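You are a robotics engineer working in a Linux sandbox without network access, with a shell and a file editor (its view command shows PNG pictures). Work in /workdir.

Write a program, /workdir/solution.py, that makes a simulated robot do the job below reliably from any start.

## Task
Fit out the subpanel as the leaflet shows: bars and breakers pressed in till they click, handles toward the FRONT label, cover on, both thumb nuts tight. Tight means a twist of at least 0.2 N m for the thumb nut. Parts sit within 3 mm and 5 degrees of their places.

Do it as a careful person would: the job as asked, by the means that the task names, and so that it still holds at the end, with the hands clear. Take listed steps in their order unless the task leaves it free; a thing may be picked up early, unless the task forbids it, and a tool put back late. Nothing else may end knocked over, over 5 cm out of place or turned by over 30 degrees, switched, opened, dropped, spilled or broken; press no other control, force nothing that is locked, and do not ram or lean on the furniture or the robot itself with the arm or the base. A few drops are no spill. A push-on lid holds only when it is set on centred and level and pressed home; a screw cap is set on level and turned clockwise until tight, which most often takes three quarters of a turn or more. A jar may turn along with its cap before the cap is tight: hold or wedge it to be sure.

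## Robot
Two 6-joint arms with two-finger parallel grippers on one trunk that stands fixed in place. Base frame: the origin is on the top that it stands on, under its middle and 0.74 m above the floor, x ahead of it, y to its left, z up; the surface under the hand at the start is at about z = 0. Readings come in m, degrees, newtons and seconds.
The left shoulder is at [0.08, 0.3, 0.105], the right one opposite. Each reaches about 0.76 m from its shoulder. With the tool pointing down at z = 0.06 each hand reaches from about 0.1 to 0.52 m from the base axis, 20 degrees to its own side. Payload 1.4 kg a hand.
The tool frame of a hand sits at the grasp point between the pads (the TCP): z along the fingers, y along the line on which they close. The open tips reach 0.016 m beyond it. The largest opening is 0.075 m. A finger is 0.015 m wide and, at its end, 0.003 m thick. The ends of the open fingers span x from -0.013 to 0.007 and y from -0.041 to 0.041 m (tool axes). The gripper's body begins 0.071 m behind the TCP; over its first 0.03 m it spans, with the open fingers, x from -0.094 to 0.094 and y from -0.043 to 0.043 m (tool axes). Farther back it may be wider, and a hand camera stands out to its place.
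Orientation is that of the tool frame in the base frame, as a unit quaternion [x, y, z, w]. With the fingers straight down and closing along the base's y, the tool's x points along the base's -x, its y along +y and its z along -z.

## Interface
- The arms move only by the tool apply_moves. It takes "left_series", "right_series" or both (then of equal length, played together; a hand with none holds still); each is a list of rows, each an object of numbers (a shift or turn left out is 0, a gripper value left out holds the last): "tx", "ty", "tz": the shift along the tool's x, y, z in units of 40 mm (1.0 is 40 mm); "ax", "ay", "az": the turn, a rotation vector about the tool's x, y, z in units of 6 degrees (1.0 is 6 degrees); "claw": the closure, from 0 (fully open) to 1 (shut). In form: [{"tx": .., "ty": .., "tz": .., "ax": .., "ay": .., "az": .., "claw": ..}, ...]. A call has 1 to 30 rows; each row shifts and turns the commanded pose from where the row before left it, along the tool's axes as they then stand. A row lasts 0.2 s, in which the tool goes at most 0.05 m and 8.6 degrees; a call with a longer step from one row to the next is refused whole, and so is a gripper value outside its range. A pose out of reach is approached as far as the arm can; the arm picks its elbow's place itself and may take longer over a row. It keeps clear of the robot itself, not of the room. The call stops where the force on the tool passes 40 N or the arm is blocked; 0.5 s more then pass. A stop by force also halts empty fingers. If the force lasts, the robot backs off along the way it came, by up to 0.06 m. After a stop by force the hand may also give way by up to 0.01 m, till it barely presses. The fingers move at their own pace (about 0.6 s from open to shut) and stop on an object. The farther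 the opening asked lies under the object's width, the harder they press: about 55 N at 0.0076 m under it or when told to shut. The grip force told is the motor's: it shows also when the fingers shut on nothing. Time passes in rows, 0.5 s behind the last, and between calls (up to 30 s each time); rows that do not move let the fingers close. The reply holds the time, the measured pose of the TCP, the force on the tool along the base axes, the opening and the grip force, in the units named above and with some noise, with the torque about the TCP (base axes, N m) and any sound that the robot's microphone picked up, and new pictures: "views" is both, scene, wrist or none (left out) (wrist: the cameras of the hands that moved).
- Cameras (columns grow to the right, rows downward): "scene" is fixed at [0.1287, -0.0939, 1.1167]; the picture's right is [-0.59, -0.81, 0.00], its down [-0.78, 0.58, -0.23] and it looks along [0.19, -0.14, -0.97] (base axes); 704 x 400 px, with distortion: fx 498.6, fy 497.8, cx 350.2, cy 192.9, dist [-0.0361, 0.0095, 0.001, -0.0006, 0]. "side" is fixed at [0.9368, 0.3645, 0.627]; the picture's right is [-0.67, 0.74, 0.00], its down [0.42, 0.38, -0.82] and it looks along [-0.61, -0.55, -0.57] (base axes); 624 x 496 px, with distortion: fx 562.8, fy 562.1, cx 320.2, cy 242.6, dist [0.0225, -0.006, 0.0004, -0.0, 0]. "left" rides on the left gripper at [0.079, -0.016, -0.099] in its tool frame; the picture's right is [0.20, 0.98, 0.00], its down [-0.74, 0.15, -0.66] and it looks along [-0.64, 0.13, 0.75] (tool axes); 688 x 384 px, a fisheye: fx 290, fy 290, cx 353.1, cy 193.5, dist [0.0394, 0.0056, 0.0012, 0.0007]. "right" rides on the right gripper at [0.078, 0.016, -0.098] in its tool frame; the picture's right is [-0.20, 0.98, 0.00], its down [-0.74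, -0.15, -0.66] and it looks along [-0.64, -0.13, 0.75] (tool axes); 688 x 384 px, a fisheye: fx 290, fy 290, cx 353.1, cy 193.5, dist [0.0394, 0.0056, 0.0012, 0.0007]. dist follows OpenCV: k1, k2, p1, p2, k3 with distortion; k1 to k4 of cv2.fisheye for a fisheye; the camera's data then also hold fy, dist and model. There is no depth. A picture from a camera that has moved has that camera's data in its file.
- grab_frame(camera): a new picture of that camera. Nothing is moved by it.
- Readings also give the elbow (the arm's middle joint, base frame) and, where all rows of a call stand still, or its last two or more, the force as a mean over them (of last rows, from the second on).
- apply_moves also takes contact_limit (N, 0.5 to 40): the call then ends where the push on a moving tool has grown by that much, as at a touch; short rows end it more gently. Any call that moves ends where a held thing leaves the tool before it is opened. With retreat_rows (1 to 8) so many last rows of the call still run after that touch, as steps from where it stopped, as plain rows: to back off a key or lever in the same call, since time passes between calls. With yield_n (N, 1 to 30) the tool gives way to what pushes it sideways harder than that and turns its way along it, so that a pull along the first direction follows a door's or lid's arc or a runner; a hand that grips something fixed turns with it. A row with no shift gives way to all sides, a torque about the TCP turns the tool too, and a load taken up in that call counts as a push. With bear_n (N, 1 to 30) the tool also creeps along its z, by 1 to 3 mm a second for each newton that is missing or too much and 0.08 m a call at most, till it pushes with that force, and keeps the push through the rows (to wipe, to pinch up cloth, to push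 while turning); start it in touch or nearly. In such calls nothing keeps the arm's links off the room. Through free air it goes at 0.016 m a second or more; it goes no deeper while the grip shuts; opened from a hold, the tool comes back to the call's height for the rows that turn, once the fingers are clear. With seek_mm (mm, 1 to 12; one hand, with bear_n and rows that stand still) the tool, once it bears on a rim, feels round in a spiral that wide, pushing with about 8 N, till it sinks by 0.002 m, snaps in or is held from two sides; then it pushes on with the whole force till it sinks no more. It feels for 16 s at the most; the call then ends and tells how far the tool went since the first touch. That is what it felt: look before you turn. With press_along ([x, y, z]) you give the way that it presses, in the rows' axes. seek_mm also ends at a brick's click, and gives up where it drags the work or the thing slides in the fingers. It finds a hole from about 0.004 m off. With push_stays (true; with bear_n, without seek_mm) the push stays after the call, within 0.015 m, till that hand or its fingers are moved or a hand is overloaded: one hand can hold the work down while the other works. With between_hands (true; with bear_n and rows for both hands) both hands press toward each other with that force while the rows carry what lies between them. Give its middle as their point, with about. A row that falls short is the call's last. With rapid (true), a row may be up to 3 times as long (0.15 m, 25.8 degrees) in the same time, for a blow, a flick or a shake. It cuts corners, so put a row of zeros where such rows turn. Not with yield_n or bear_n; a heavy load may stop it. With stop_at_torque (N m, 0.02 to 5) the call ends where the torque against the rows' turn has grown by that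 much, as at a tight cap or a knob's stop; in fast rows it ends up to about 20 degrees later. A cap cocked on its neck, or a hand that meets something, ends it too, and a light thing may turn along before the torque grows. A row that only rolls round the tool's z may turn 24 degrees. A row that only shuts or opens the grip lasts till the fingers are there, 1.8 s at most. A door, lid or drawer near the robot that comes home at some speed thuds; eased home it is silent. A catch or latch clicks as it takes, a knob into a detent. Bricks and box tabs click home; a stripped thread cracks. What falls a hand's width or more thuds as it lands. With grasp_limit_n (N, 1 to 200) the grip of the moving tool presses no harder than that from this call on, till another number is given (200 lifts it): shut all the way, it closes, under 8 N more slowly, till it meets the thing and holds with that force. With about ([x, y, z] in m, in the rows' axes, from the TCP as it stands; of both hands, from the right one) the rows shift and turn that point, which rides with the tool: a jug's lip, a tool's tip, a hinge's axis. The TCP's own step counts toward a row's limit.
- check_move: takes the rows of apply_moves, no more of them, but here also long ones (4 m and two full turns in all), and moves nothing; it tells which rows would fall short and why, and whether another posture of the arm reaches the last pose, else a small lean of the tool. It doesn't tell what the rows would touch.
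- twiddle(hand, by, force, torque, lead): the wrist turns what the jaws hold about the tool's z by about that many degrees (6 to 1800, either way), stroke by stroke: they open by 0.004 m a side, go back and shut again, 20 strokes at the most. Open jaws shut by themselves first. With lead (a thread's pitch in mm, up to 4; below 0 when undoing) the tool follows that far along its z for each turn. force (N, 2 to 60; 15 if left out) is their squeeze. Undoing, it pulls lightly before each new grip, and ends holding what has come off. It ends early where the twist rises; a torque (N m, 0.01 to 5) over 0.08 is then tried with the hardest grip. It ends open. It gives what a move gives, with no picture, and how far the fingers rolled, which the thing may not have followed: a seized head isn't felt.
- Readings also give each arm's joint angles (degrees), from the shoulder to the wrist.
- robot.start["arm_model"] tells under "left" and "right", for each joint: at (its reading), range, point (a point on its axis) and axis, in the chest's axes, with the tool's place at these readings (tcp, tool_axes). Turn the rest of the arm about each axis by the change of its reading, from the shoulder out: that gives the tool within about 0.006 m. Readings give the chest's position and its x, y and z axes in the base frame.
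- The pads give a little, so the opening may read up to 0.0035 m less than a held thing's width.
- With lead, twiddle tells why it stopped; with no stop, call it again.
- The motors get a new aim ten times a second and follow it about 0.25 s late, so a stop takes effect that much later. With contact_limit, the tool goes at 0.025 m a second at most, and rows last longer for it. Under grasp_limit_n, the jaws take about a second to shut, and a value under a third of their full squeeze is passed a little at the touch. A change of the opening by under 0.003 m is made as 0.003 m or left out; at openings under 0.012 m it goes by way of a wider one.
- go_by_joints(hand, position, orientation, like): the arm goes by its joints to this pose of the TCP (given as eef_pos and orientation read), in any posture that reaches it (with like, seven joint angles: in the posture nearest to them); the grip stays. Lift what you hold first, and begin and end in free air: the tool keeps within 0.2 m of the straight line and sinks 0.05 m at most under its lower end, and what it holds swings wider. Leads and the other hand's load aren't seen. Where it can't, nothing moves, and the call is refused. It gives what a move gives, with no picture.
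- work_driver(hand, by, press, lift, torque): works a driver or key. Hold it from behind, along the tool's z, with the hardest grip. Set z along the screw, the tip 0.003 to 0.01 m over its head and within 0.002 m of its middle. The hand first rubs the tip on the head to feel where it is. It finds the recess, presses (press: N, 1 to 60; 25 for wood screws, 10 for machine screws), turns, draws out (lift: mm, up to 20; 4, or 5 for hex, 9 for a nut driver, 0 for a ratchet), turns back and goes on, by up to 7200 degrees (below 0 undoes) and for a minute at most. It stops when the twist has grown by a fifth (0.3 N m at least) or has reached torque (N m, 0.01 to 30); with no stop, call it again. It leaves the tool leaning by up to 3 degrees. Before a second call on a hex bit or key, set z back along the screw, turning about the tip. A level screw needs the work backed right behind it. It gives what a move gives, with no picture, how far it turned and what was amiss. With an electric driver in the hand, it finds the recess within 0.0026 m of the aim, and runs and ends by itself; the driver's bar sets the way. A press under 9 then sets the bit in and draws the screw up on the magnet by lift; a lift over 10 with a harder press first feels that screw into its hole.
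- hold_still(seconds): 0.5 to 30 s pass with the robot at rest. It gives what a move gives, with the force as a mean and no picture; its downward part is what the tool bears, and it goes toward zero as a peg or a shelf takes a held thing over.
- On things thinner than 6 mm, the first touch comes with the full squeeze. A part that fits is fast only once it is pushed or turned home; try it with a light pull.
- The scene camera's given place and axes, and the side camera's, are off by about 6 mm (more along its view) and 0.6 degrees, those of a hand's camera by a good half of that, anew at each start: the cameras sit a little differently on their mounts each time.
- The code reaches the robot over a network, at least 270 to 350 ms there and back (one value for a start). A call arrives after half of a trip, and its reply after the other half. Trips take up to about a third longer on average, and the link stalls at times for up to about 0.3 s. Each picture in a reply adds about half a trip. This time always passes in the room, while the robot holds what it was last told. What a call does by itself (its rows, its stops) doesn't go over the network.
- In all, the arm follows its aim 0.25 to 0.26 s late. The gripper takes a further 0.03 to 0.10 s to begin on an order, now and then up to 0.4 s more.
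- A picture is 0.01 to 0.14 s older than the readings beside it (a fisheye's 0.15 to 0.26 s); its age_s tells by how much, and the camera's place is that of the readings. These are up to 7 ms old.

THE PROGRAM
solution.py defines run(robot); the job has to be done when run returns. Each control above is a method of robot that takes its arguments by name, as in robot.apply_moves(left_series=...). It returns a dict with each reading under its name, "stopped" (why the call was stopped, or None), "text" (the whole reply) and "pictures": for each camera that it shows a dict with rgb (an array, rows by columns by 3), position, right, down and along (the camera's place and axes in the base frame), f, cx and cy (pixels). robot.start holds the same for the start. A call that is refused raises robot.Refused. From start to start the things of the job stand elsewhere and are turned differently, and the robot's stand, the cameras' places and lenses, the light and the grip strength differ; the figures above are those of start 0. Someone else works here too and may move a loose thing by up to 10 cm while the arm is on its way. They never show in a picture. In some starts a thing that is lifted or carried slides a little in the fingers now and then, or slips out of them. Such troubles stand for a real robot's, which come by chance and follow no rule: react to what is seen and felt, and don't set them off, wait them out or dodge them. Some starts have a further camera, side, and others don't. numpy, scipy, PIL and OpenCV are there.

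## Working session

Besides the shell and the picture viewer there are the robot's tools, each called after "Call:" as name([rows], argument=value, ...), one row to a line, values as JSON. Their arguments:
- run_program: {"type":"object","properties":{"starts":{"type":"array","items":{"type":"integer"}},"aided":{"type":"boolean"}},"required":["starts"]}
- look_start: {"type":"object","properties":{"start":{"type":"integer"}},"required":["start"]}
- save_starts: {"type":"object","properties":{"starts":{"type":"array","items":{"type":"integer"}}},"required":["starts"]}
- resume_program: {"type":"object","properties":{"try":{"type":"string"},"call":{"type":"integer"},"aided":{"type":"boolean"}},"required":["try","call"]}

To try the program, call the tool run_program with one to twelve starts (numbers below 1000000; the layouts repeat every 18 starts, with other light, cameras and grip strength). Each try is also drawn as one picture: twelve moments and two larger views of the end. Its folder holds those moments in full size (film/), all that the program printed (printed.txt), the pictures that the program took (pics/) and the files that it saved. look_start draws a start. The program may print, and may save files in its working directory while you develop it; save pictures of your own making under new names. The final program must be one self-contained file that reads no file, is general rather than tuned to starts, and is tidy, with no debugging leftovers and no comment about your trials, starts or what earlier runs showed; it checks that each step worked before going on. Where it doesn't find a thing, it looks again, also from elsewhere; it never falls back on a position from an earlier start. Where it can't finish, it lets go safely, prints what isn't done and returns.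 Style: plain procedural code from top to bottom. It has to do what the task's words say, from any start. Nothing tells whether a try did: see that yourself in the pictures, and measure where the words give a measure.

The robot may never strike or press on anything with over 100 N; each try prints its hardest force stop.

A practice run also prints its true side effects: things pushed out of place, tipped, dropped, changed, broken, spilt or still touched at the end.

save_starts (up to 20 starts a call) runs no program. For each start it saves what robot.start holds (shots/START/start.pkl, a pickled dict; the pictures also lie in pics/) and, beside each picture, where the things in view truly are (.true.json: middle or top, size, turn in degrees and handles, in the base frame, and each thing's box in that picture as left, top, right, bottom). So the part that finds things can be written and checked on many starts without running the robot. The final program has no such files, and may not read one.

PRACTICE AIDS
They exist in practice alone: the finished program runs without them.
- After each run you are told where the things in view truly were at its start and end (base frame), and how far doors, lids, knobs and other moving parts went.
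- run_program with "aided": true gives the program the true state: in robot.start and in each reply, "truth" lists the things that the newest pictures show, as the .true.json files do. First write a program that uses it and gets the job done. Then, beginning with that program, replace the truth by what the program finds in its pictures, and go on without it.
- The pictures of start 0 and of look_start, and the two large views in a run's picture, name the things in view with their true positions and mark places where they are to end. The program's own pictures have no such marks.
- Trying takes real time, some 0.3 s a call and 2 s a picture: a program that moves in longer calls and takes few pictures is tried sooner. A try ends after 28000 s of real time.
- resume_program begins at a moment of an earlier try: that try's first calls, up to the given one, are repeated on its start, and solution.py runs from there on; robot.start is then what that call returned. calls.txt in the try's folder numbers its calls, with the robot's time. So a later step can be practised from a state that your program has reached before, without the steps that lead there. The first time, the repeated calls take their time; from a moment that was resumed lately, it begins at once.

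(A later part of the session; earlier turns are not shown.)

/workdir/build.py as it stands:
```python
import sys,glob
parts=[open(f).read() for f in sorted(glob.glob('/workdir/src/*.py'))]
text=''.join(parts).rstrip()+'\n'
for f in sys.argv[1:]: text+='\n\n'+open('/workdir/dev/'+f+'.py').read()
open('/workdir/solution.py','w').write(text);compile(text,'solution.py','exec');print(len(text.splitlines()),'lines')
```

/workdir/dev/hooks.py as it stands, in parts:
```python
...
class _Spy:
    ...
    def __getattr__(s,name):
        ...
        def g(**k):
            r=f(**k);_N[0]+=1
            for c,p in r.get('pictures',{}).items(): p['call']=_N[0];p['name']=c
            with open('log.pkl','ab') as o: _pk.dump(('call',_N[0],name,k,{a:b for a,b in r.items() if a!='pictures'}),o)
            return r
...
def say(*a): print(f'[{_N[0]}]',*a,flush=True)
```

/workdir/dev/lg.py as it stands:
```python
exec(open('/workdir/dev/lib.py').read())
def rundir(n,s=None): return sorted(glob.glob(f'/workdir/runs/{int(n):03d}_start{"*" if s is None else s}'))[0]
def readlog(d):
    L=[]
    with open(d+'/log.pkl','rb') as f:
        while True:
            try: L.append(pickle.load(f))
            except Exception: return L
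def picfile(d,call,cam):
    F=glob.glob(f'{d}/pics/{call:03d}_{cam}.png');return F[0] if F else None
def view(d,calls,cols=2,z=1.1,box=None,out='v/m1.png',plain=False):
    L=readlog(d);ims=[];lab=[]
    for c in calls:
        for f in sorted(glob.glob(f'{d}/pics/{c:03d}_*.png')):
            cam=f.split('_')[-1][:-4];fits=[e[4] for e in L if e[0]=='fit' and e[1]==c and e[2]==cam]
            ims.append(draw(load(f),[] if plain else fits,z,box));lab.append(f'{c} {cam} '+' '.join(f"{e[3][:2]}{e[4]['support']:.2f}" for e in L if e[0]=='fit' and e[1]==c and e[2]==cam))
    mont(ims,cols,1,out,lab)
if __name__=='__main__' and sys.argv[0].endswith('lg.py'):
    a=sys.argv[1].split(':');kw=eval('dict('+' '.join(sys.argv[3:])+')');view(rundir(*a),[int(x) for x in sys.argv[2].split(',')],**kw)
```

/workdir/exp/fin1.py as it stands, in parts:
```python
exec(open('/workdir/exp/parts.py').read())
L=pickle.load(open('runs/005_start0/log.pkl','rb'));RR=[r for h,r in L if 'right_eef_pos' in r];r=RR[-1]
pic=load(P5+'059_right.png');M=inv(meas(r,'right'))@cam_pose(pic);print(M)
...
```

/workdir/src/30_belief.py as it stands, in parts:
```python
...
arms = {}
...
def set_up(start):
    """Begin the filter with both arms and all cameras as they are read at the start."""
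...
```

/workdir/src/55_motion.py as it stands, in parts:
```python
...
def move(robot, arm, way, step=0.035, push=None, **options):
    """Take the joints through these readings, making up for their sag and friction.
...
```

```bash
cd /workdir && tail -8 runs/008_start0/calls.txt | cut -c1-200; python - <<'E'
import re
s=open('/workdir/dev/lg.py').read()
s=s.replace("""        for f in sorted(glob.glob(f'{d}/pics/{c:03d}_*.png')):
            cam=f.split('_')[-1][:-4];""","""        for cam,f in picmap(d,L).get(c,{}).items():
            """).replace("def view(","""def picmap(d,L):
    F=sorted(glob.glob(d+'/pics/*.png'),key=lambda f:int(os.path.basename(f).split('_')[0]));M={0:{}};Q={}
    for f in F:
        n,cam=os.path.basename(f)[:-4].split('_')[:2]
        if int(n)==0: M[0][cam]=f
        else: Q.setdefault(cam,[]).append(f)
    for e in L:
        if e[0]=='call':
            for cam in e[4].get('cams',[k[:-7] for k in e[3] if k.endswith('_series')] if e[3].get('views')=='wrist' else []): M.setdefault(e[1],{})[cam]=Q[cam].pop(0)
    return M
def view(""")
open('/workdir/dev/lg.py','w').write(s)
s=open('/workdir/dev/hooks.py').read()
s=s.replace("{a:b for a,b in r.items() if a!='pictures'}","dict({a:b for a,b in r.items() if a!='pictures'},cams=list(r.get('pictures',{})))")
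open('/workdir/dev/hooks.py','w').write(s)
exec(open('/workdir/dev/lg.py').read().split("if __name__")[0])
L=readlog(rundir(8))
for e in L:
    if e[0]=='call' and e[4].get('truth'): print(e[1],[(t['centre'],t['yaw'],t['tilt'],t['foot_top_z']) for t in e[4]['truth'] if 'red' in t['name'] and t['centre'][1]<-.2],e[4]['right_eef_pos'])
E
python dev/lg.py 8 39,52,54,57 z=1.6,box=[120,0,590,260]
```

```text
50 77.7 s apply_moves
51 79.4 s apply_moves
52 80.5 s apply_moves
53 82.3 s apply_moves
54 83.4 s apply_moves
55 85.5 s apply_moves
56 87.2 s apply_moves
57 88.3 s apply_moves
1 [([0.265, -0.4, 0.033], -90.0, 0, [0.0, 0.066])] [0.2531, -0.3297, 0.1481]
2 [([0.265, -0.4, 0.033], -90.0, 0, [0.0, 0.066])] [0.2531, -0.3298, 0.1482]
3 [([0.265, -0.4, 0.033], -90.0, 0, [0.0, 0.066])] [0.299, -0.254, 0.1466]
4 [([0.265, -0.4, 0.033], -90.0, 0, [0.0, 0.066])] [0.299, -0.254, 0.1466]
5 [([0.265, -0.4, 0.033], -90.0, 0, [0.0, 0.066])] [0.2993, -0.2973, 0.1367]
6 [([0.265, -0.4, 0.033], -90.0, 0, [0.0, 0.066])] [0.2994, -0.2973, 0.1367]
7 [([0.265, -0.4, 0.033], -90.0, 0, [0.0, 0.066])] [0.2678, -0.3938, 0.1064]
8 [([0.265, -0.4, 0.033], -90.0, 0, [0.0, 0.066])] [0.2678, -0.3938, 0.1064]
9 [([0.265, -0.4, 0.033], -90.0, 0, [0.0, 0.066])] [0.2689, -0.3939, 0.0851]
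10 [([0.265, -0.4, 0.033], -90.0, 0, [0.0, 0.066])] [0.2686, -0.3941, 0.0851]
11 [([0.265, -0.4, 0.033], -90.0, 0, [0.0, 0.066])] [0.2672, -0.3938, 0.0565]
12 [([0.265, -0.4, 0.033], -90.0, 0, [0.0, 0.066])] [0.267, -0.3941, 0.0566]
13 [([0.265, -0.4, 0.033], -90.0, 0, [0.0, 0.066])] [0.2673, -0.3934, 0.0563]
14 [([0.265, -0.4, 0.033], -90.0, 0, [0.0, 0.066])] [0.2672, -0.3936, 0.0563]
15 [([0.265, -0.4, 0.033], -90.0, 0, [0.0, 0.066])] [0.267, -0.3936, 0.0563]
16 [([0.265, -0.4, 0.033], -90.0, 0, [0.0, 0.066])] [0.2672, -0.3935, 0.0563]
17 [([0.265, -0.399, 0.033], -90.0, 0, [0.0, 0.066])] [0.2675, -0.3924, 0.0564]
18 [([0.265, -0.4, 0.053], -90.0, 1, [0.02, 0.086])] [0.2671, -0.3931, 0.0768]
19 [([0.265, -0.4, 0.053], -90.0, 1, [0.02, 0.087])] [0.2672, -0.3934, 0.0768]
20 [([0.297, -0.295, 0.115], -91.0, 1, [0.082, 0.149])] [0.2979, -0.2919, 0.1371]
21 [([0.297, -0.295, 0.115], -91.0, 1, [0.082, 0.149])] [0.2978, -0.2919, 0.1371]
22 [([0.292, -0.293, 0.063], -92.0, 1, [0.03, 0.097])] [0.2925, -0.2899, 0.0851]
23 [([0.293, -0.292, 0.064], -91.0, 1, [0.03, 0.097])] [0.2933, -0.2886, 0.0857]
24 [([0.294, -0.291, 0.064], -91.0, 1, [0.03, 0.097])] [0.2946, -0.2873, 0.0858]
25 [([0.294, -0.288, 0.064], -91.0, 0, [0.031, 0.098])] [0.2942, -0.2861, 0.0867]
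26 [([0.294, -0.291, 0.064], -91.0, 0, [0.031, 0.097])] [0.294, -0.2883, 0.0862]
27 [([0.294, -0.291, 0.064], -91.0, 0, [0.031, 0.097])] [0.294, -0.2885, 0.0862]
28 [([0.295, -0.291, 0.065], -91.0, 0, [0.032, 0.098])] [0.2951, -0.2888, 0.0871]
29 [([0.293, -0.291, 0.064], -92.0, 1, [0.031, 0.097])] [0.2935, -0.288, 0.0858]
30 [([0.294, -0.29, 0.065], -92.0, 1, [0.032, 0.098])] [0.2945, -0.2873, 0.0872]
31 [([0.295, -0.29, 0.065], -92.0, 1, [0.032, 0.098])] [0.2949, -0.2877, 0.0871]
32 [([0.293, -0.29, 0.062], -91.0, 1, [0.029, 0.095])] [0.2937, -0.2876, 0.0842]
33 [([0.293, -0.29, 0.062], -91.0, 1, [0.029, 0.095])] [0.2937, -0.2876, 0.0842]
34 [([0.296, -0.29, 0.065], -91.0, 1, [0.032, 0.099])] [0.2962, -0.2878, 0.0874]
35 [([0.295, -0.29, 0.065], -91.0, 1, [0.032, 0.098])] [0.2952, -0.2876, 0.0868]
36 [([0.293, -0.29, 0.064], -91.0, 1, [0.031, 0.097])] [0.2937, -0.2875, 0.0859]
37 [([0.293, -0.29, 0.064], -91.0, 1, [0.03, 0.097])] [0.2929, -0.2876, 0.0856]
38 [([0.294, -0.29, 0.064], -91.0, 1, [0.031, 0.097])] [0.2948, -0.2871, 0.0862]
39 [([0.294, -0.29, 0.064], -91.0, 1, [0.031, 0.097])] [0.2948, -0.2872, 0.0862]
40 [([0.293, -0.29, 0.056], -91.0, 1, [0.022, 0.089])] [0.2939, -0.2879, 0.0777]
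41 [([0.294, -0.29, 0.054], -92.0, 1, [0.02, 0.087])] [0.2945, -0.288, 0.0755]
42 [([0.294, -0.29, 0.051], -91.0, 1, [0.018, 0.084])] [0.2942, -0.288, 0.0729]
43 [([0.294, -0.291, 0.048], -91.0, 1, [0.014, 0.081])] [0.2942, -0.2882, 0.0698]
44 [([0.294, -0.291, 0.045], -91.0, 1, [0.011, 0.078])] [0.2938, -0.2883, 0.0667]
45 [([0.294, -0.291, 0.043], -91.0, 1, [0.01, 0.077])] [0.2939, -0.2892, 0.0651]
46 [([0.294, -0.291, 0.043], -91.0, 1, [0.01, 0.077])] [0.2939, -0.2899, 0.0649]
47 [([0.294, -0.291, 0.043], -91.0, 1, [0.01, 0.076])] [0.2937, -0.2894, 0.0647]
48 [([0.293, -0.291, 0.043], -91.0, 1, [0.01, 0.076])] [0.2933, -0.2891, 0.0646]
49 [([0.293, -0.291, 0.043], -91.0, 1, [0.01, 0.076])] [0.2932, -0.2894, 0.0645]
50 [([0.293, -0.291, 0.043], -91.0, 1, [0.01, 0.076])] [0.2929, -0.2901, 0.0631]
51 [([0.293, -0.291, 0.043], -91.0, 1, [0.01, 0.076])] [0.2918, -0.2903, 0.0616]
52 [([0.293, -0.291, 0.043], -91.0, 1, [0.01, 0.076])] [0.2918, -0.2903, 0.0616]
53 [([0.293, -0.291, 0.043], -92.0, 1, [0.01, 0.076])] [0.294, -0.2883, 0.0649]
54 [([0.294, -0.291, 0.043], -92.0, 1, [0.01, 0.076])] [0.2941, -0.2884, 0.0649]
55 [([0.293, -0.291, 0.043], -91.0, 0, [0.01, 0.076])] [0.2944, -0.288, 0.0649]
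56 [([0.293, -0.291, 0.043], -91.0, 0, [0.01, 0.076])] [0.2957, -0.2877, 0.108]
57 [([0.293, -0.291, 0.043], -91.0, 0, [0.01, 0.076])] [0.2958, -0.2877, 0.108]
```

View /workdir/v/m1.png

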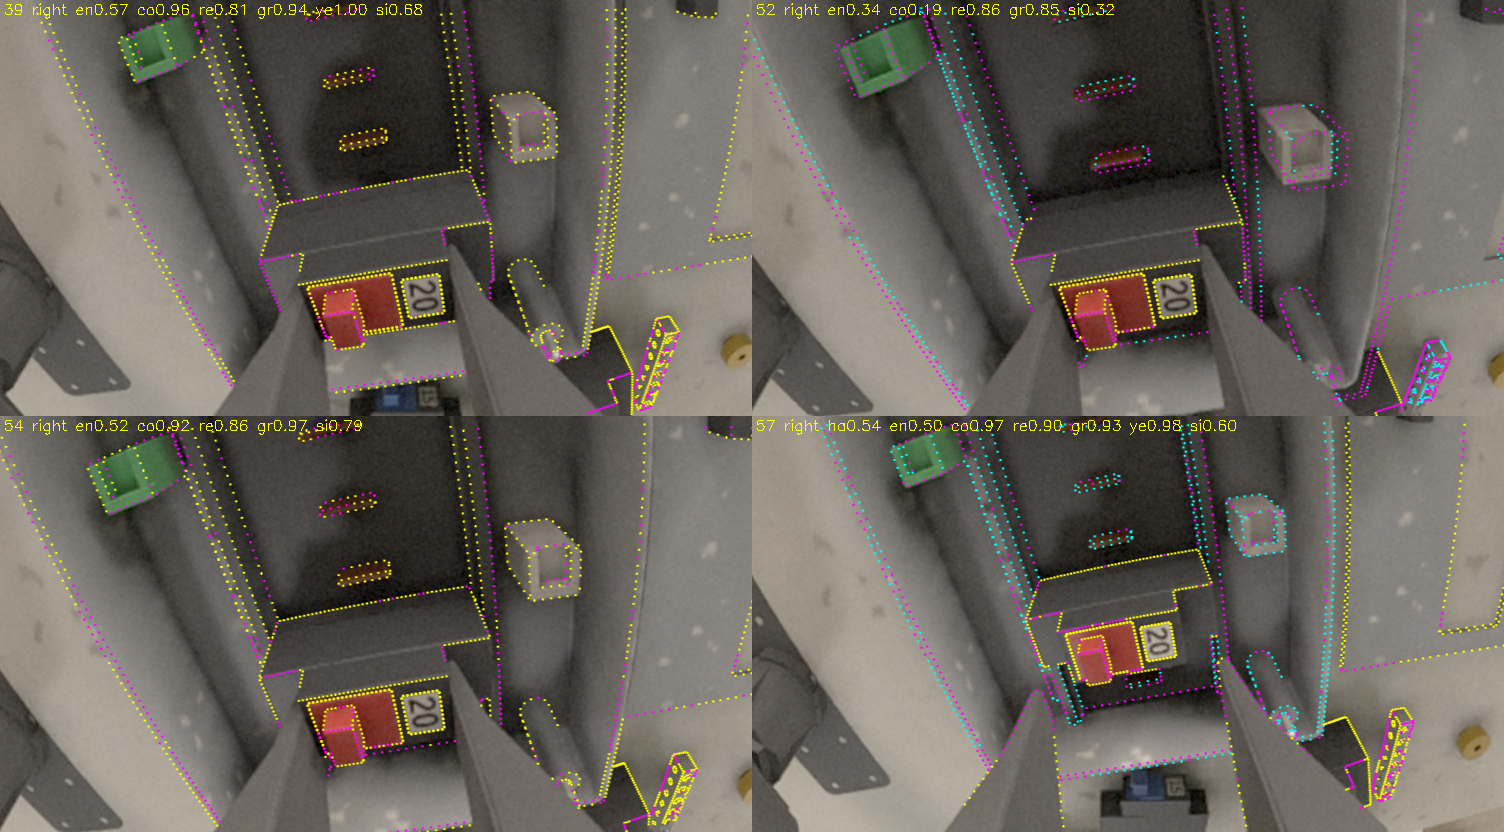

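```bash
cd /workdir && python - <<'E'
exec(open('/workdir/dev/lg.py').read().split("if __name__")[0])
L=readlog(rundir(8));seen=set()
for e in L:
    if e[0]=='call':
        for l in e[4]['text'].splitlines():
            k=l.split(':')[0]
            if k not in seen: seen.add(k);print(e[1],l[:150]) if e[1]>1 else 0
print(set(k for e in L if e[0]=='call' for k in e[4]))
E
grep -v apply_moves$ runs/008_start0/calls.txt; ls runs/008_start0
```

```text
2 left_mean force: [-0.05, -0.13, 0.32]
2 right_mean force: [0.49, -0.1, 0.18]
{'right_wrist_torque', 'right_elbow', 'right_eef_pos', "right joints allow a turn about the tool's z of", 'right_finger_force', 'left_elbow', 'left_wrist_torque', 'text', 't', 'right_orientation', 'stopped', 'right_joint angles', 'left_joint angles', 'chest position', 'chest axes', 'left_orientation', 'right_force', 'left_force', 'left_width', 'truth', 'left_eef_pos', 'right_width', 'left_finger_force', 'left_mean force', 'right_mean force'}
calls.txt
film
film.png
log.pkl
pics
printed.txt
solution.py
```

```bash
cd /workdir && cat > dev/test2.py <<'E'
def extra(r): return [l for l in r['text'].splitlines() if not l.startswith(('left','right','chest','t:'))]
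def run(robot):
    robot=_Spy(robot);set_up(robot.start);arm=arms['right'];q=arm['joints'].copy();arm['sag']=np.array([0,-.37,-.26,.11,.31,0])
    for F in (10,25,35,40,44,48,52):
        r=move(robot,arm,q,.005,push=np.array([0,0,-F]),still=3);say(F,r['right_mean force'],r['right_eef_pos'],extra(r),[(t['centre'],t['foot_top_z']) for t in r['truth'] if 'red' in t['name'] and t['centre'][1]<-.2])
        if r['stopped']: break
    move(robot,arm,q,.005,push=np.zeros(3))
    r=robot.apply_moves(right_series=[{}]*15,bear_n=30,views='wrist');say(r['right_force'],r['right_eef_pos'],extra(r),[(t['centre'],t['foot_top_z']) for t in r['truth'] if 'red' in t['name'] and t['centre'][1]<-.2])
    r=robot.apply_moves(right_series=[{'tz':-.1}]*5+[{}]*2,views='wrist');say(r['right_force'],r['right_eef_pos'],extra(r),[(t['centre'],t['foot_top_z']) for t in r['truth'] if 'red' in t['name'] and t['centre'][1]<-.2])
E
python build.py hooks test2
```

```text
960 lines
```

Call:
resume_program(try="008_start0", call=54, aided=true)

```text
start 0: the program crashed; ended at 96 s after 6 calls; force stops 1, the hardest at 41 N; side effects: sub breaker1 is still touched; picture: runs/009_start0/film.png
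truly, at the start (base frame, m): subpanel enclosure middle [0.296, -0.202, 0.033], turned -91.0 degrees; panel cover middle [0.497, -0.205, 0.01], turned -91.0 degrees; brass ground bar middle [0.475, 0.025, 0.008], turned -100.0 degrees; silver neutral bar middle [0.452, -0.455, 0.008], turned -91.0 degrees; green double breaker middle [0.382, -0.442, 0.033], turned -79.0 degrees; red twenty amp breaker middle [0.292, 0.017, 0.012], turned -106.0 degrees; red twenty amp breaker middle [0.265, -0.4, 0.033], turned -90.0 degrees; blue fifteen amp breaker middle [0.162, 0.014, 0.033], turned -103.0 degrees; yellow twenty five amp breaker middle [0.398, 0.004, 0.033], turned -93.0 degrees; blue fifteen amp breaker middle [0.277, -0.454, 0.012], turned -112.0 degrees; blue fifteen amp breaker middle [0.283, 0.158, 0.012], turned 73.0 degrees; red twenty amp breaker middle [0.38, 0.052, 0.033], turned -90.0 degrees; yellow twenty five amp breaker middle [0.188, -0.499, 0.033], turned -102.0 degrees; red twenty amp breaker middle [0.435, 0.167, 0.012], turned 139.0 degrees; blue fifteen amp breaker middle [0.399, -0.538, 0.033], turned -76.0 degrees; thumb nut middle [0.543, 0.07, 0.008], turned -67.0 degrees
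truly, at the end (base frame, m): subpanel enclosure middle [0.296, -0.202, 0.033], turned -91.0 degrees; panel cover middle [0.497, -0.205, 0.01], turned -91.0 degrees; brass ground bar middle [0.475, 0.025, 0.008], turned -100.0 degrees; silver neutral bar middle [0.452, -0.455, 0.008], turned -91.0 degrees; green double breaker middle [0.382, -0.442, 0.033], turned -79.0 degrees; red twenty amp breaker middle [0.292, 0.017, 0.012], turned -106.0 degrees; red twenty amp breaker middle [0.294, -0.291, 0.043], turned -92.0 degrees; blue fifteen amp breaker middle [0.162, 0.014, 0.033], turned -103.0 degrees; yellow twenty five amp breaker middle [0.398, 0.004, 0.033], turned -93.0 degrees; blue fifteen amp breaker middle [0.277, -0.454, 0.012], turned -112.0 degrees; blue fifteen amp breaker middle [0.283, 0.158, 0.012], turned 73.0 degrees; red twenty amp breaker middle [0.38, 0.052, 0.033], turned -90.0 degrees; yellow twenty five amp breaker middle [0.188, -0.499, 0.033], turned -102.0 degrees; red twenty amp breaker middle [0.435, 0.167, 0.012], turned 139.0 degrees; blue fifteen amp breaker middle [0.399, -0.538, 0.033], turned -76.0 degrees; thumb nut middle [0.543, 0.07, 0.008], turned -67.0 degrees
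[1] 10 [-2.0, -0.67, 8.37] [0.2938, -0.2889, 0.065] [] [([0.294, -0.291, 0.043], [0.01, 0.076])]
[2] 25 [1.07, -0.77, 23.25] [0.2928, -0.2898, 0.0638] [] [([0.293, -0.291, 0.043], [0.01, 0.076])]
[3] 35 [-1.39, 0.22, 26.92] [0.2911, -0.2903, 0.0608] [] [([0.293, -0.291, 0.043], [0.01, 0.076])]
[4] 40 [0.2, -0.69, 32.21] [0.2909, -0.2899, 0.0606] [] [([0.293, -0.291, 0.043], [0.01, 0.076])]
[5] 44 [-2.11, -0.8, 36.19] [0.2908, -0.2898, 0.0605] [] [([0.294, -0.291, 0.043], [0.01, 0.076])]
Traceback (most recent call last):
  File "solution.py", line 956, in run
    r=move(robot,arm,q,.005,push=np.array([0,0,-F]),still=3);say(F,r['right_mean force'],r['right_eef_pos'],extra(r),[(t['centre'],t['foot_top_z']) for t in r['truth'] if 'red' in t['name'] and t['centre'][1]<-.2])
                                                                   ~^^^^^^^^^^^^^^^^^^^^
KeyError: 'right_mean force'
```

```bash
cd /workdir; ls; wc -l src/*.py dev/*.py
```

```text
build.py
crop.py
dev
exp
mont.py
pics
runs
shots
solution.py
src
start0
tr.py
v
  152 src/10_geometry.py
  125 src/20_shapes.py
  175 src/30_belief.py
  235 src/40_vision.py
  125 src/50_room.py
  107 src/55_motion.py
   30 dev/hooks.py
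   29 dev/lg.py
   23 dev/lib.py
   54 dev/test1.py
    9 dev/test2.py
 1064 total
```

```bash
cd /workdir; cat src/00* src/10_geometry.py src/20_shapes.py
```

```text
"""Fit out the subpanel: two bars, eleven breakers, the cover and two thumb nuts.

Every part has a small solid model. Fitting its edges to the pictures feeds one Kalman filter that
holds the places of the parts together with the errors of the arms and the cameras. Each part is
then fetched, looked at again in the fingers over its seat, pushed home and checked.
Lengths are in metres and angles in degrees; only the shapes are written in millimetres.
"""
import itertools

import cv2
import numpy as np
from scipy.spatial import ConvexHull
from scipy.spatial.transform import Rotation

# ---------------------------------------------------------------- poses

X, Y, Z = 0, 1, 2
inv = np.linalg.inv
norm = np.linalg.norm


def shift(x=0.0, y=0.0, z=0.0):
    """Pose, or stack of poses, of a pure translation."""
    place = np.stack(np.broadcast_arrays(x, y, z), -1)
    pose = np.tile(np.eye(4), place.shape[:-1] + (1, 1))
    pose[..., :3, 3] = place
    return pose


def spin(axis, degrees):
    """Pose, or stack of poses, of a pure turn about a coordinate axis."""
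    angle = np.radians(degrees)
    pose = np.tile(np.eye(4), np.shape(angle) + (1, 1))
    i, j = (axis + 1) % 3, (axis + 2) % 3
    pose[..., i, i] = pose[..., j, j] = np.cos(angle)
    pose[..., j, i] = np.sin(angle)
    pose[..., i, j] = -np.sin(angle)
    return pose


def from_twist(twist):
    """Pose from a shift followed by a rotation vector in radians."""
    pose = np.eye(4)
    pose[:3, :3] = cv2.Rodrigues(np.array(twist[3:], float))[0]
    pose[:3, 3] = twist[:3]
    return pose


def to_twist(pose):
    return np.r_[pose[:3, 3], Rotation.from_matrix(pose[:3, :3]).as_rotvec()]


def adjoint(pose):
    """Matrix that carries a twist from the pose's own frame to the frame it is given in."""
    matrix = np.zeros((6, 6))
    matrix[:3, :3] = matrix[3:, 3:] = pose[:3, :3]
    matrix[:3, 3:] = np.cross(pose[:3, 3], pose[:3, :3].T).T
    return matrix


def transform(pose, points):
    return np.asarray(points) @ np.swapaxes(pose[..., :3, :3], -1, -2) + (
        pose[..., None, :3, 3] if pose.ndim > 2 else pose[:3, 3])


def apart(a, b):
    """Distance and angle between two poses."""
    twist = to_twist(inv(a) @ b)
    return norm(twist[:3]), np.degrees(norm(twist[3:]))


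def spread(*sigmas):
    """Covariance of a twist from three lengths in millimetres and three angles in degrees."""
    return np.diag(np.r_[np.array(sigmas[:3]) / 1000, np.radians(sigmas[3:])] ** 2)


# ---------------------------------------------------------------- kinematics

SIDE = {"left": 1.0, "right": -1.0}
DOWN = spin(Y, 180)
JOINT_AXES = (Z, Y, Y, Y, X, Z)
JOINT_LOW = np.array([-140.0, -88.0, 2.0, -88.0, -88.0, -118.0])
JOINT_HIGH = np.array([140.0, 118.0, 175.0, 88.0, 88.0, 118.0])
STIFFNESS = np.radians([80.0, 80.0, 80.0, 10.0, 10.0, 10.0])  # N m per degree
STICTION = np.array([0.1, 0.45, 0.4, 0.2, 0.15, 0.17])
UPPER_ARM, FOREARM, WRIST_LINK = 0.264, (0.245, 0.0, 0.06), 0.074
WRIST_TO_TCP = (0.044, 0.0, 0.1663)


def shoulder(hand):
    return np.array([0.06, 0.3 * SIDE[hand], 0.105])


def links(hand, joints):
    """Poses of the six links and of the tool for one or many sets of joint angles."""
    q = np.moveaxis(np.asarray(joints, float), -1, 0)
    steps = [shift(*shoulder(hand)) @ spin(Z, q[0]), shift(0.02) @ spin(Y, q[1]),
             shift(z=UPPER_ARM) @ spin(Y, q[2] - 90), shift(*FOREARM) @ spin(Y, q[3] - 90),
             shift(z=-WRIST_LINK) @ spin(X, q[4]), DOWN @ spin(Z, q[5]), shift(*WRIST_TO_TCP)]
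    return list(itertools.accumulate(steps, np.matmul))


def forward(hand, joints):
    return links(hand, joints)[-1]


def inverse(hand, pose):
    """Joint angles for one or many tool poses; not a number where the arm is too short."""
    wrist = pose[..., :3, 3] - pose[..., :3, :3] @ WRIST_TO_TCP - shoulder(hand)
    yaw = np.degrees(np.arctan2(wrist[..., 1], wrist[..., 0]))
    local = spin(Z, -yaw) @ pose
    lean = np.degrees(np.arcsin(np.clip(local[..., 1, 2], -1, 1)))
    pitch = np.arctan2(-local[..., 0, 2], -local[..., 2, 2])
    rest = DOWN @ spin(X, -lean) @ spin(Y, -np.degrees(pitch)) @ local
    roll = np.degrees(np.arctan2(rest[..., 1, 0], rest[..., 0, 0]))
    out = np.hypot(wrist[..., 0], wrist[..., 1]) - 0.02 + WRIST_LINK * np.sin(pitch)
    up = wrist[..., 2] + WRIST_LINK * np.cos(pitch)
    a, b = UPPER_ARM, norm(FOREARM)
    cosine = (out ** 2 + up ** 2 - a * a - b * b) / (2 * a * b)
    bend = np.arccos(np.where(np.abs(cosine) <= 1, cosine, np.nan))
    lift = np.degrees(np.arctan2(out, up) - np.arctan2(b * np.sin(bend), a + b * np.cos(bend)))
    elbow = np.degrees(bend + np.arctan2(FOREARM[2], FOREARM[0]))
    return np.stack([yaw, lift, elbow, np.degrees(pitch) + 180 - lift - elbow, lean, roll], -1)


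def room_in_joints(joints):
    """Degrees left to the nearest joint limit or to the stretched elbow; negative out of reach."""
    room = np.minimum(joints - JOINT_LOW, JOINT_HIGH - joints).min(-1)
    return np.nan_to_num(np.minimum(room, (joints[..., 2] - 22) / 2), nan=-90.0)


def joint_twists(chain):
    """The base-frame twist of each joint for one radian, as columns."""
    return np.array([adjoint(link)[:, 3 + axis] for link, axis in zip(chain, JOINT_AXES)]).T


def jacobian(hand, joints):
    """Shift of the TCP and turn of the tool along the base axes for one radian of each joint."""
    chain = links(hand, joints)
    return adjoint(shift(*-chain[-1][:3, 3])) @ joint_twists(chain)


def gravity_torques(chain):
    """Rough torque of the arm's own weight about each joint."""
    at = [link[:3, 3] for link in chain]
    masses = [(1.2, (at[1] + at[2]) / 2, 2), (1.0, (at[2] + at[3]) / 2, 3), (0.7, at[4], 4),
              (0.8, transform(chain[-1], (-0.03, 0.0, -0.1)), 6)]
    twists = joint_twists(chain)
    return sum((np.arange(6) < borne_by) * (-9.8 * mass * np.array([0, 0, 1, y, -x, 0]) @ twists)
               for mass, (x, y, _), borne_by in masses)


# ---------------------------------------------------------------- shapes
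# A part's frame: x to the right along the panel, y to the rear, z up from its underside.

TABLE, STEEL, BLACK = (150, 146, 135), (122, 125, 132), (42, 42, 44)
WHITE, BRASS, COPPER, FINGER = (188, 183, 173), (125, 92, 25), (110, 45, 20), (62, 62, 63)
PAINT = {"red": (170, 35, 28), "blue": (30, 75, 150), "yellow": (185, 150, 20), "green": (45, 125, 55)}
SLOT_PITCH = 25.4
BREAKER_ROW = ("green", "red", "red", "blue", "yellow", "blue", "blue", "red", "yellow", "red", "blue")


def solid(corners, colour):
    """A convex solid from its corners."""
    points = np.array(corners, float) / 1000
    hull = ConvexHull(points)
    planes, face = np.unique(np.round(hull.equations, 5) + 0.0, axis=0, return_inverse=True)
    edges = {tuple(sorted(np.delete(triangle, k))) for i, triangle in enumerate(hull.simplices)
             for k in range(3) if face[i] != face[hull.neighbors[i, k]]}
    middle = (points.max(0) + points.min(0)) / 2
    return {"points": points, "planes": planes, "edges": points[np.array(sorted(edges))], "middle": middle,
            "radius": norm(points - middle, axis=1).max(), "colour": np.array(colour, float)}


def box(xs, ys, zs, colour):
    return solid(list(itertools.product(xs, ys, zs)), colour)


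def circle(radius, corners):
    angles = np.arange(corners) * 2 * np.pi / corners
    return radius * np.c_[np.cos(angles), np.sin(angles)]


def post(x, y, radius, zs, colour, corners=12):
    return solid([(x + a, y + b, z) for a, b in circle(radius, corners) for z in zs], colour)


def assemble(solids):
    """A shape made of convex solids, with the arrays that drawing it needs."""
    points = np.concatenate([s["points"] for s in solids])
    middle = (points.max(0) + points.min(0)) / 2
    return {"solids": solids, "points": points, "middle": middle, "radius": norm(points - middle, axis=1).max(),
            "edges": np.concatenate([s["edges"] for s in solids]),
            "owner": np.concatenate([[k] * len(s["edges"]) for k, s in enumerate(solids)]),
            "middles": np.array([s["middle"] for s in solids]), "radii": np.array([s["radius"] for s in solids])}


def enclosure_shape():
    solids = [box((-167, 167), (-84, 84), (0, 6.7), (100, 100, 102)),
              box((-157, 157), (-37.5, 37.5), (6.7, 12.3), BLACK),
              box((-152, 152), (-53.7, -45), (6.7, 6.9), (150, 145, 138))]
    for k in range(12):
        x = (k - 5.5) * SLOT_PITCH
        solids.append(box((x - 1.1, x + 1.1), (-9, 9), (12.3, 22.6), COPPER))
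    rail = ((37.5, 6.7), (37.5, 19.3), (39.5, 24), (44, 24), (44, 6.7))
    for s, colour in ((-1, (50, 150, 70)), (1, WHITE)):
        solids += [box((-168, 168), (s * 82.1, s * 84.9), (0, 54), STEEL),
                   box((s * 165.2, s * 168), (-84.9, 84.9), (0, 54), STEEL),
                   solid([(x, s * y, z) for x in (-157.8, 157.8) for y, z in rail], BLACK),
                   post(s * 150, s * 64, 7.4, (6.7, 54.3), STEEL),
                   post(s * 150, s * 64, 3.2, (54.3, 66.5), (190, 190, 190))]
        for end in (-1, 1):
            x, y = s * 30 + end * 36.3, s * 62
            length = (x - 8.4, x + 8.4)
            solids += [box(length, (y - 8.7, y + 8.7), (6.7, 32.7), colour),
                       box((x + end * 4, x + end * 8.4), (y - 8.7, y + 8.7), (32.7, 37.1), colour),
                       box(length, (y - 8.7, y - 5.3), (32.7, 37.1), colour),
                       box(length, (y + 5.3, y + 8.7), (32.7, 37.1), colour)]
    return assemble(solids)


def breaker_shape(colour):
    slots = (-SLOT_PITCH / 2, SLOT_PITCH / 2) if colour == "green" else (0.0,)
    extra = slots[-1]
    half = 11.8 + extra
    walls = [[(-half, 13), (-half, 2), (2 - half, 0)]]
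    for x in slots:
        walls += [[(x + s * 1.5, 13), (x + s * 1.5, 2.5), (x + s * 3, 0)] for s in (-1, 1)]
    walls.append([(half, 13), (half, 2), (half - 2, 0)])
    feet = [solid([(x, y, z) for x, z in a + b for y in (-37, 37)], BLACK) for a, b in zip(walls[::2], walls[1::2])]
    return assemble(feet + [box((-half, half), (-37, 37), (13, 40), BLACK),
                            box((-half, half), (-21.9, 21.9), (40, 56.1), BLACK),
                            box((-10.5 - extra, 10.5 + extra), (-19.2, 5.5), (56.1, 56.4), PAINT[colour]),
                            box((-7 - extra, 7 + extra), (-14.6, -6.2), (56.1, 65.8), PAINT[colour]),
                            box((-7.5, 7.5), (7.8, 18.7), (56.1, 56.4), WHITE)])


def bar_shape(metal, screws):
    solids = [box((-40, 40), (-4.9, 4.9), (0, 14.5), metal)]
    for x in np.arange(-3, 4) * 11.1:
        solids += [post(x, 0, 3.2, (14.5, 16.5), screws, 8),
                   solid([(x + a, y, 6.3 + b) for a, b in circle(2.05, 8) for y in (-5, 5)], (25, 25, 25))]
    return assemble(solids)


def cover_shape():
    solids = []
    for s in (-1, 1):
        solids += [box((-170, 170), (s * 23.3, s * 87), (0, 3), STEEL),
                   box((s * 154, s * 170), (-23.3, 23.3), (0, 3), STEEL),
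                   box((-29.5, 29.5), (s * 53.5, s * 63.5), (3, 18.6), BLACK)]
    return assemble(solids)


def nut_shape():
    return assemble([post(0, 0, 12.3, (4.5, 16), BRASS, 18), post(0, 0, 7, (0, 4.5), BRASS),
                     post(0, 0, 2.7, (16, 16.1), (20, 15, 5))])


# Sections of a finger in the tool frame: z, the span in x, and the span in y from its pad outward.
FINGER_SECTIONS = ((15.6, (-5.4, 6.5), (0.0, 2.7)), (-9.0, (-26.2, 6.2), (0.5, 7.1)),
                   (-43.5, (-58.7, 6.8), (3.2, 20.6)), (-60.0, (-94.0, 7.5), (3.2, 24.0)))


def gripper_shape(width):
    solids = [box((-94, 12), (-66, 66), (-95, -57), FINGER)]
    for s in (-1, 1):
        sections = [[(x, s * (500 * width + y), z) for x in xs for y in ys] for z, xs, ys in FINGER_SECTIONS]
        solids += [solid(a + b, FINGER) for a, b in zip(sections, sections[1:])]
    return assemble(solids)


SHAPES = {"enclosure": enclosure_shape(), "cover": cover_shape(), "nut": nut_shape(),
          "brass": bar_shape(BRASS, PAINT["green"]), "silver": bar_shape((108, 108, 108), (108, 108, 108)),
          **{colour: breaker_shape(colour) for colour in PAINT}}

cat: 'src/00*': No such file or directory
```

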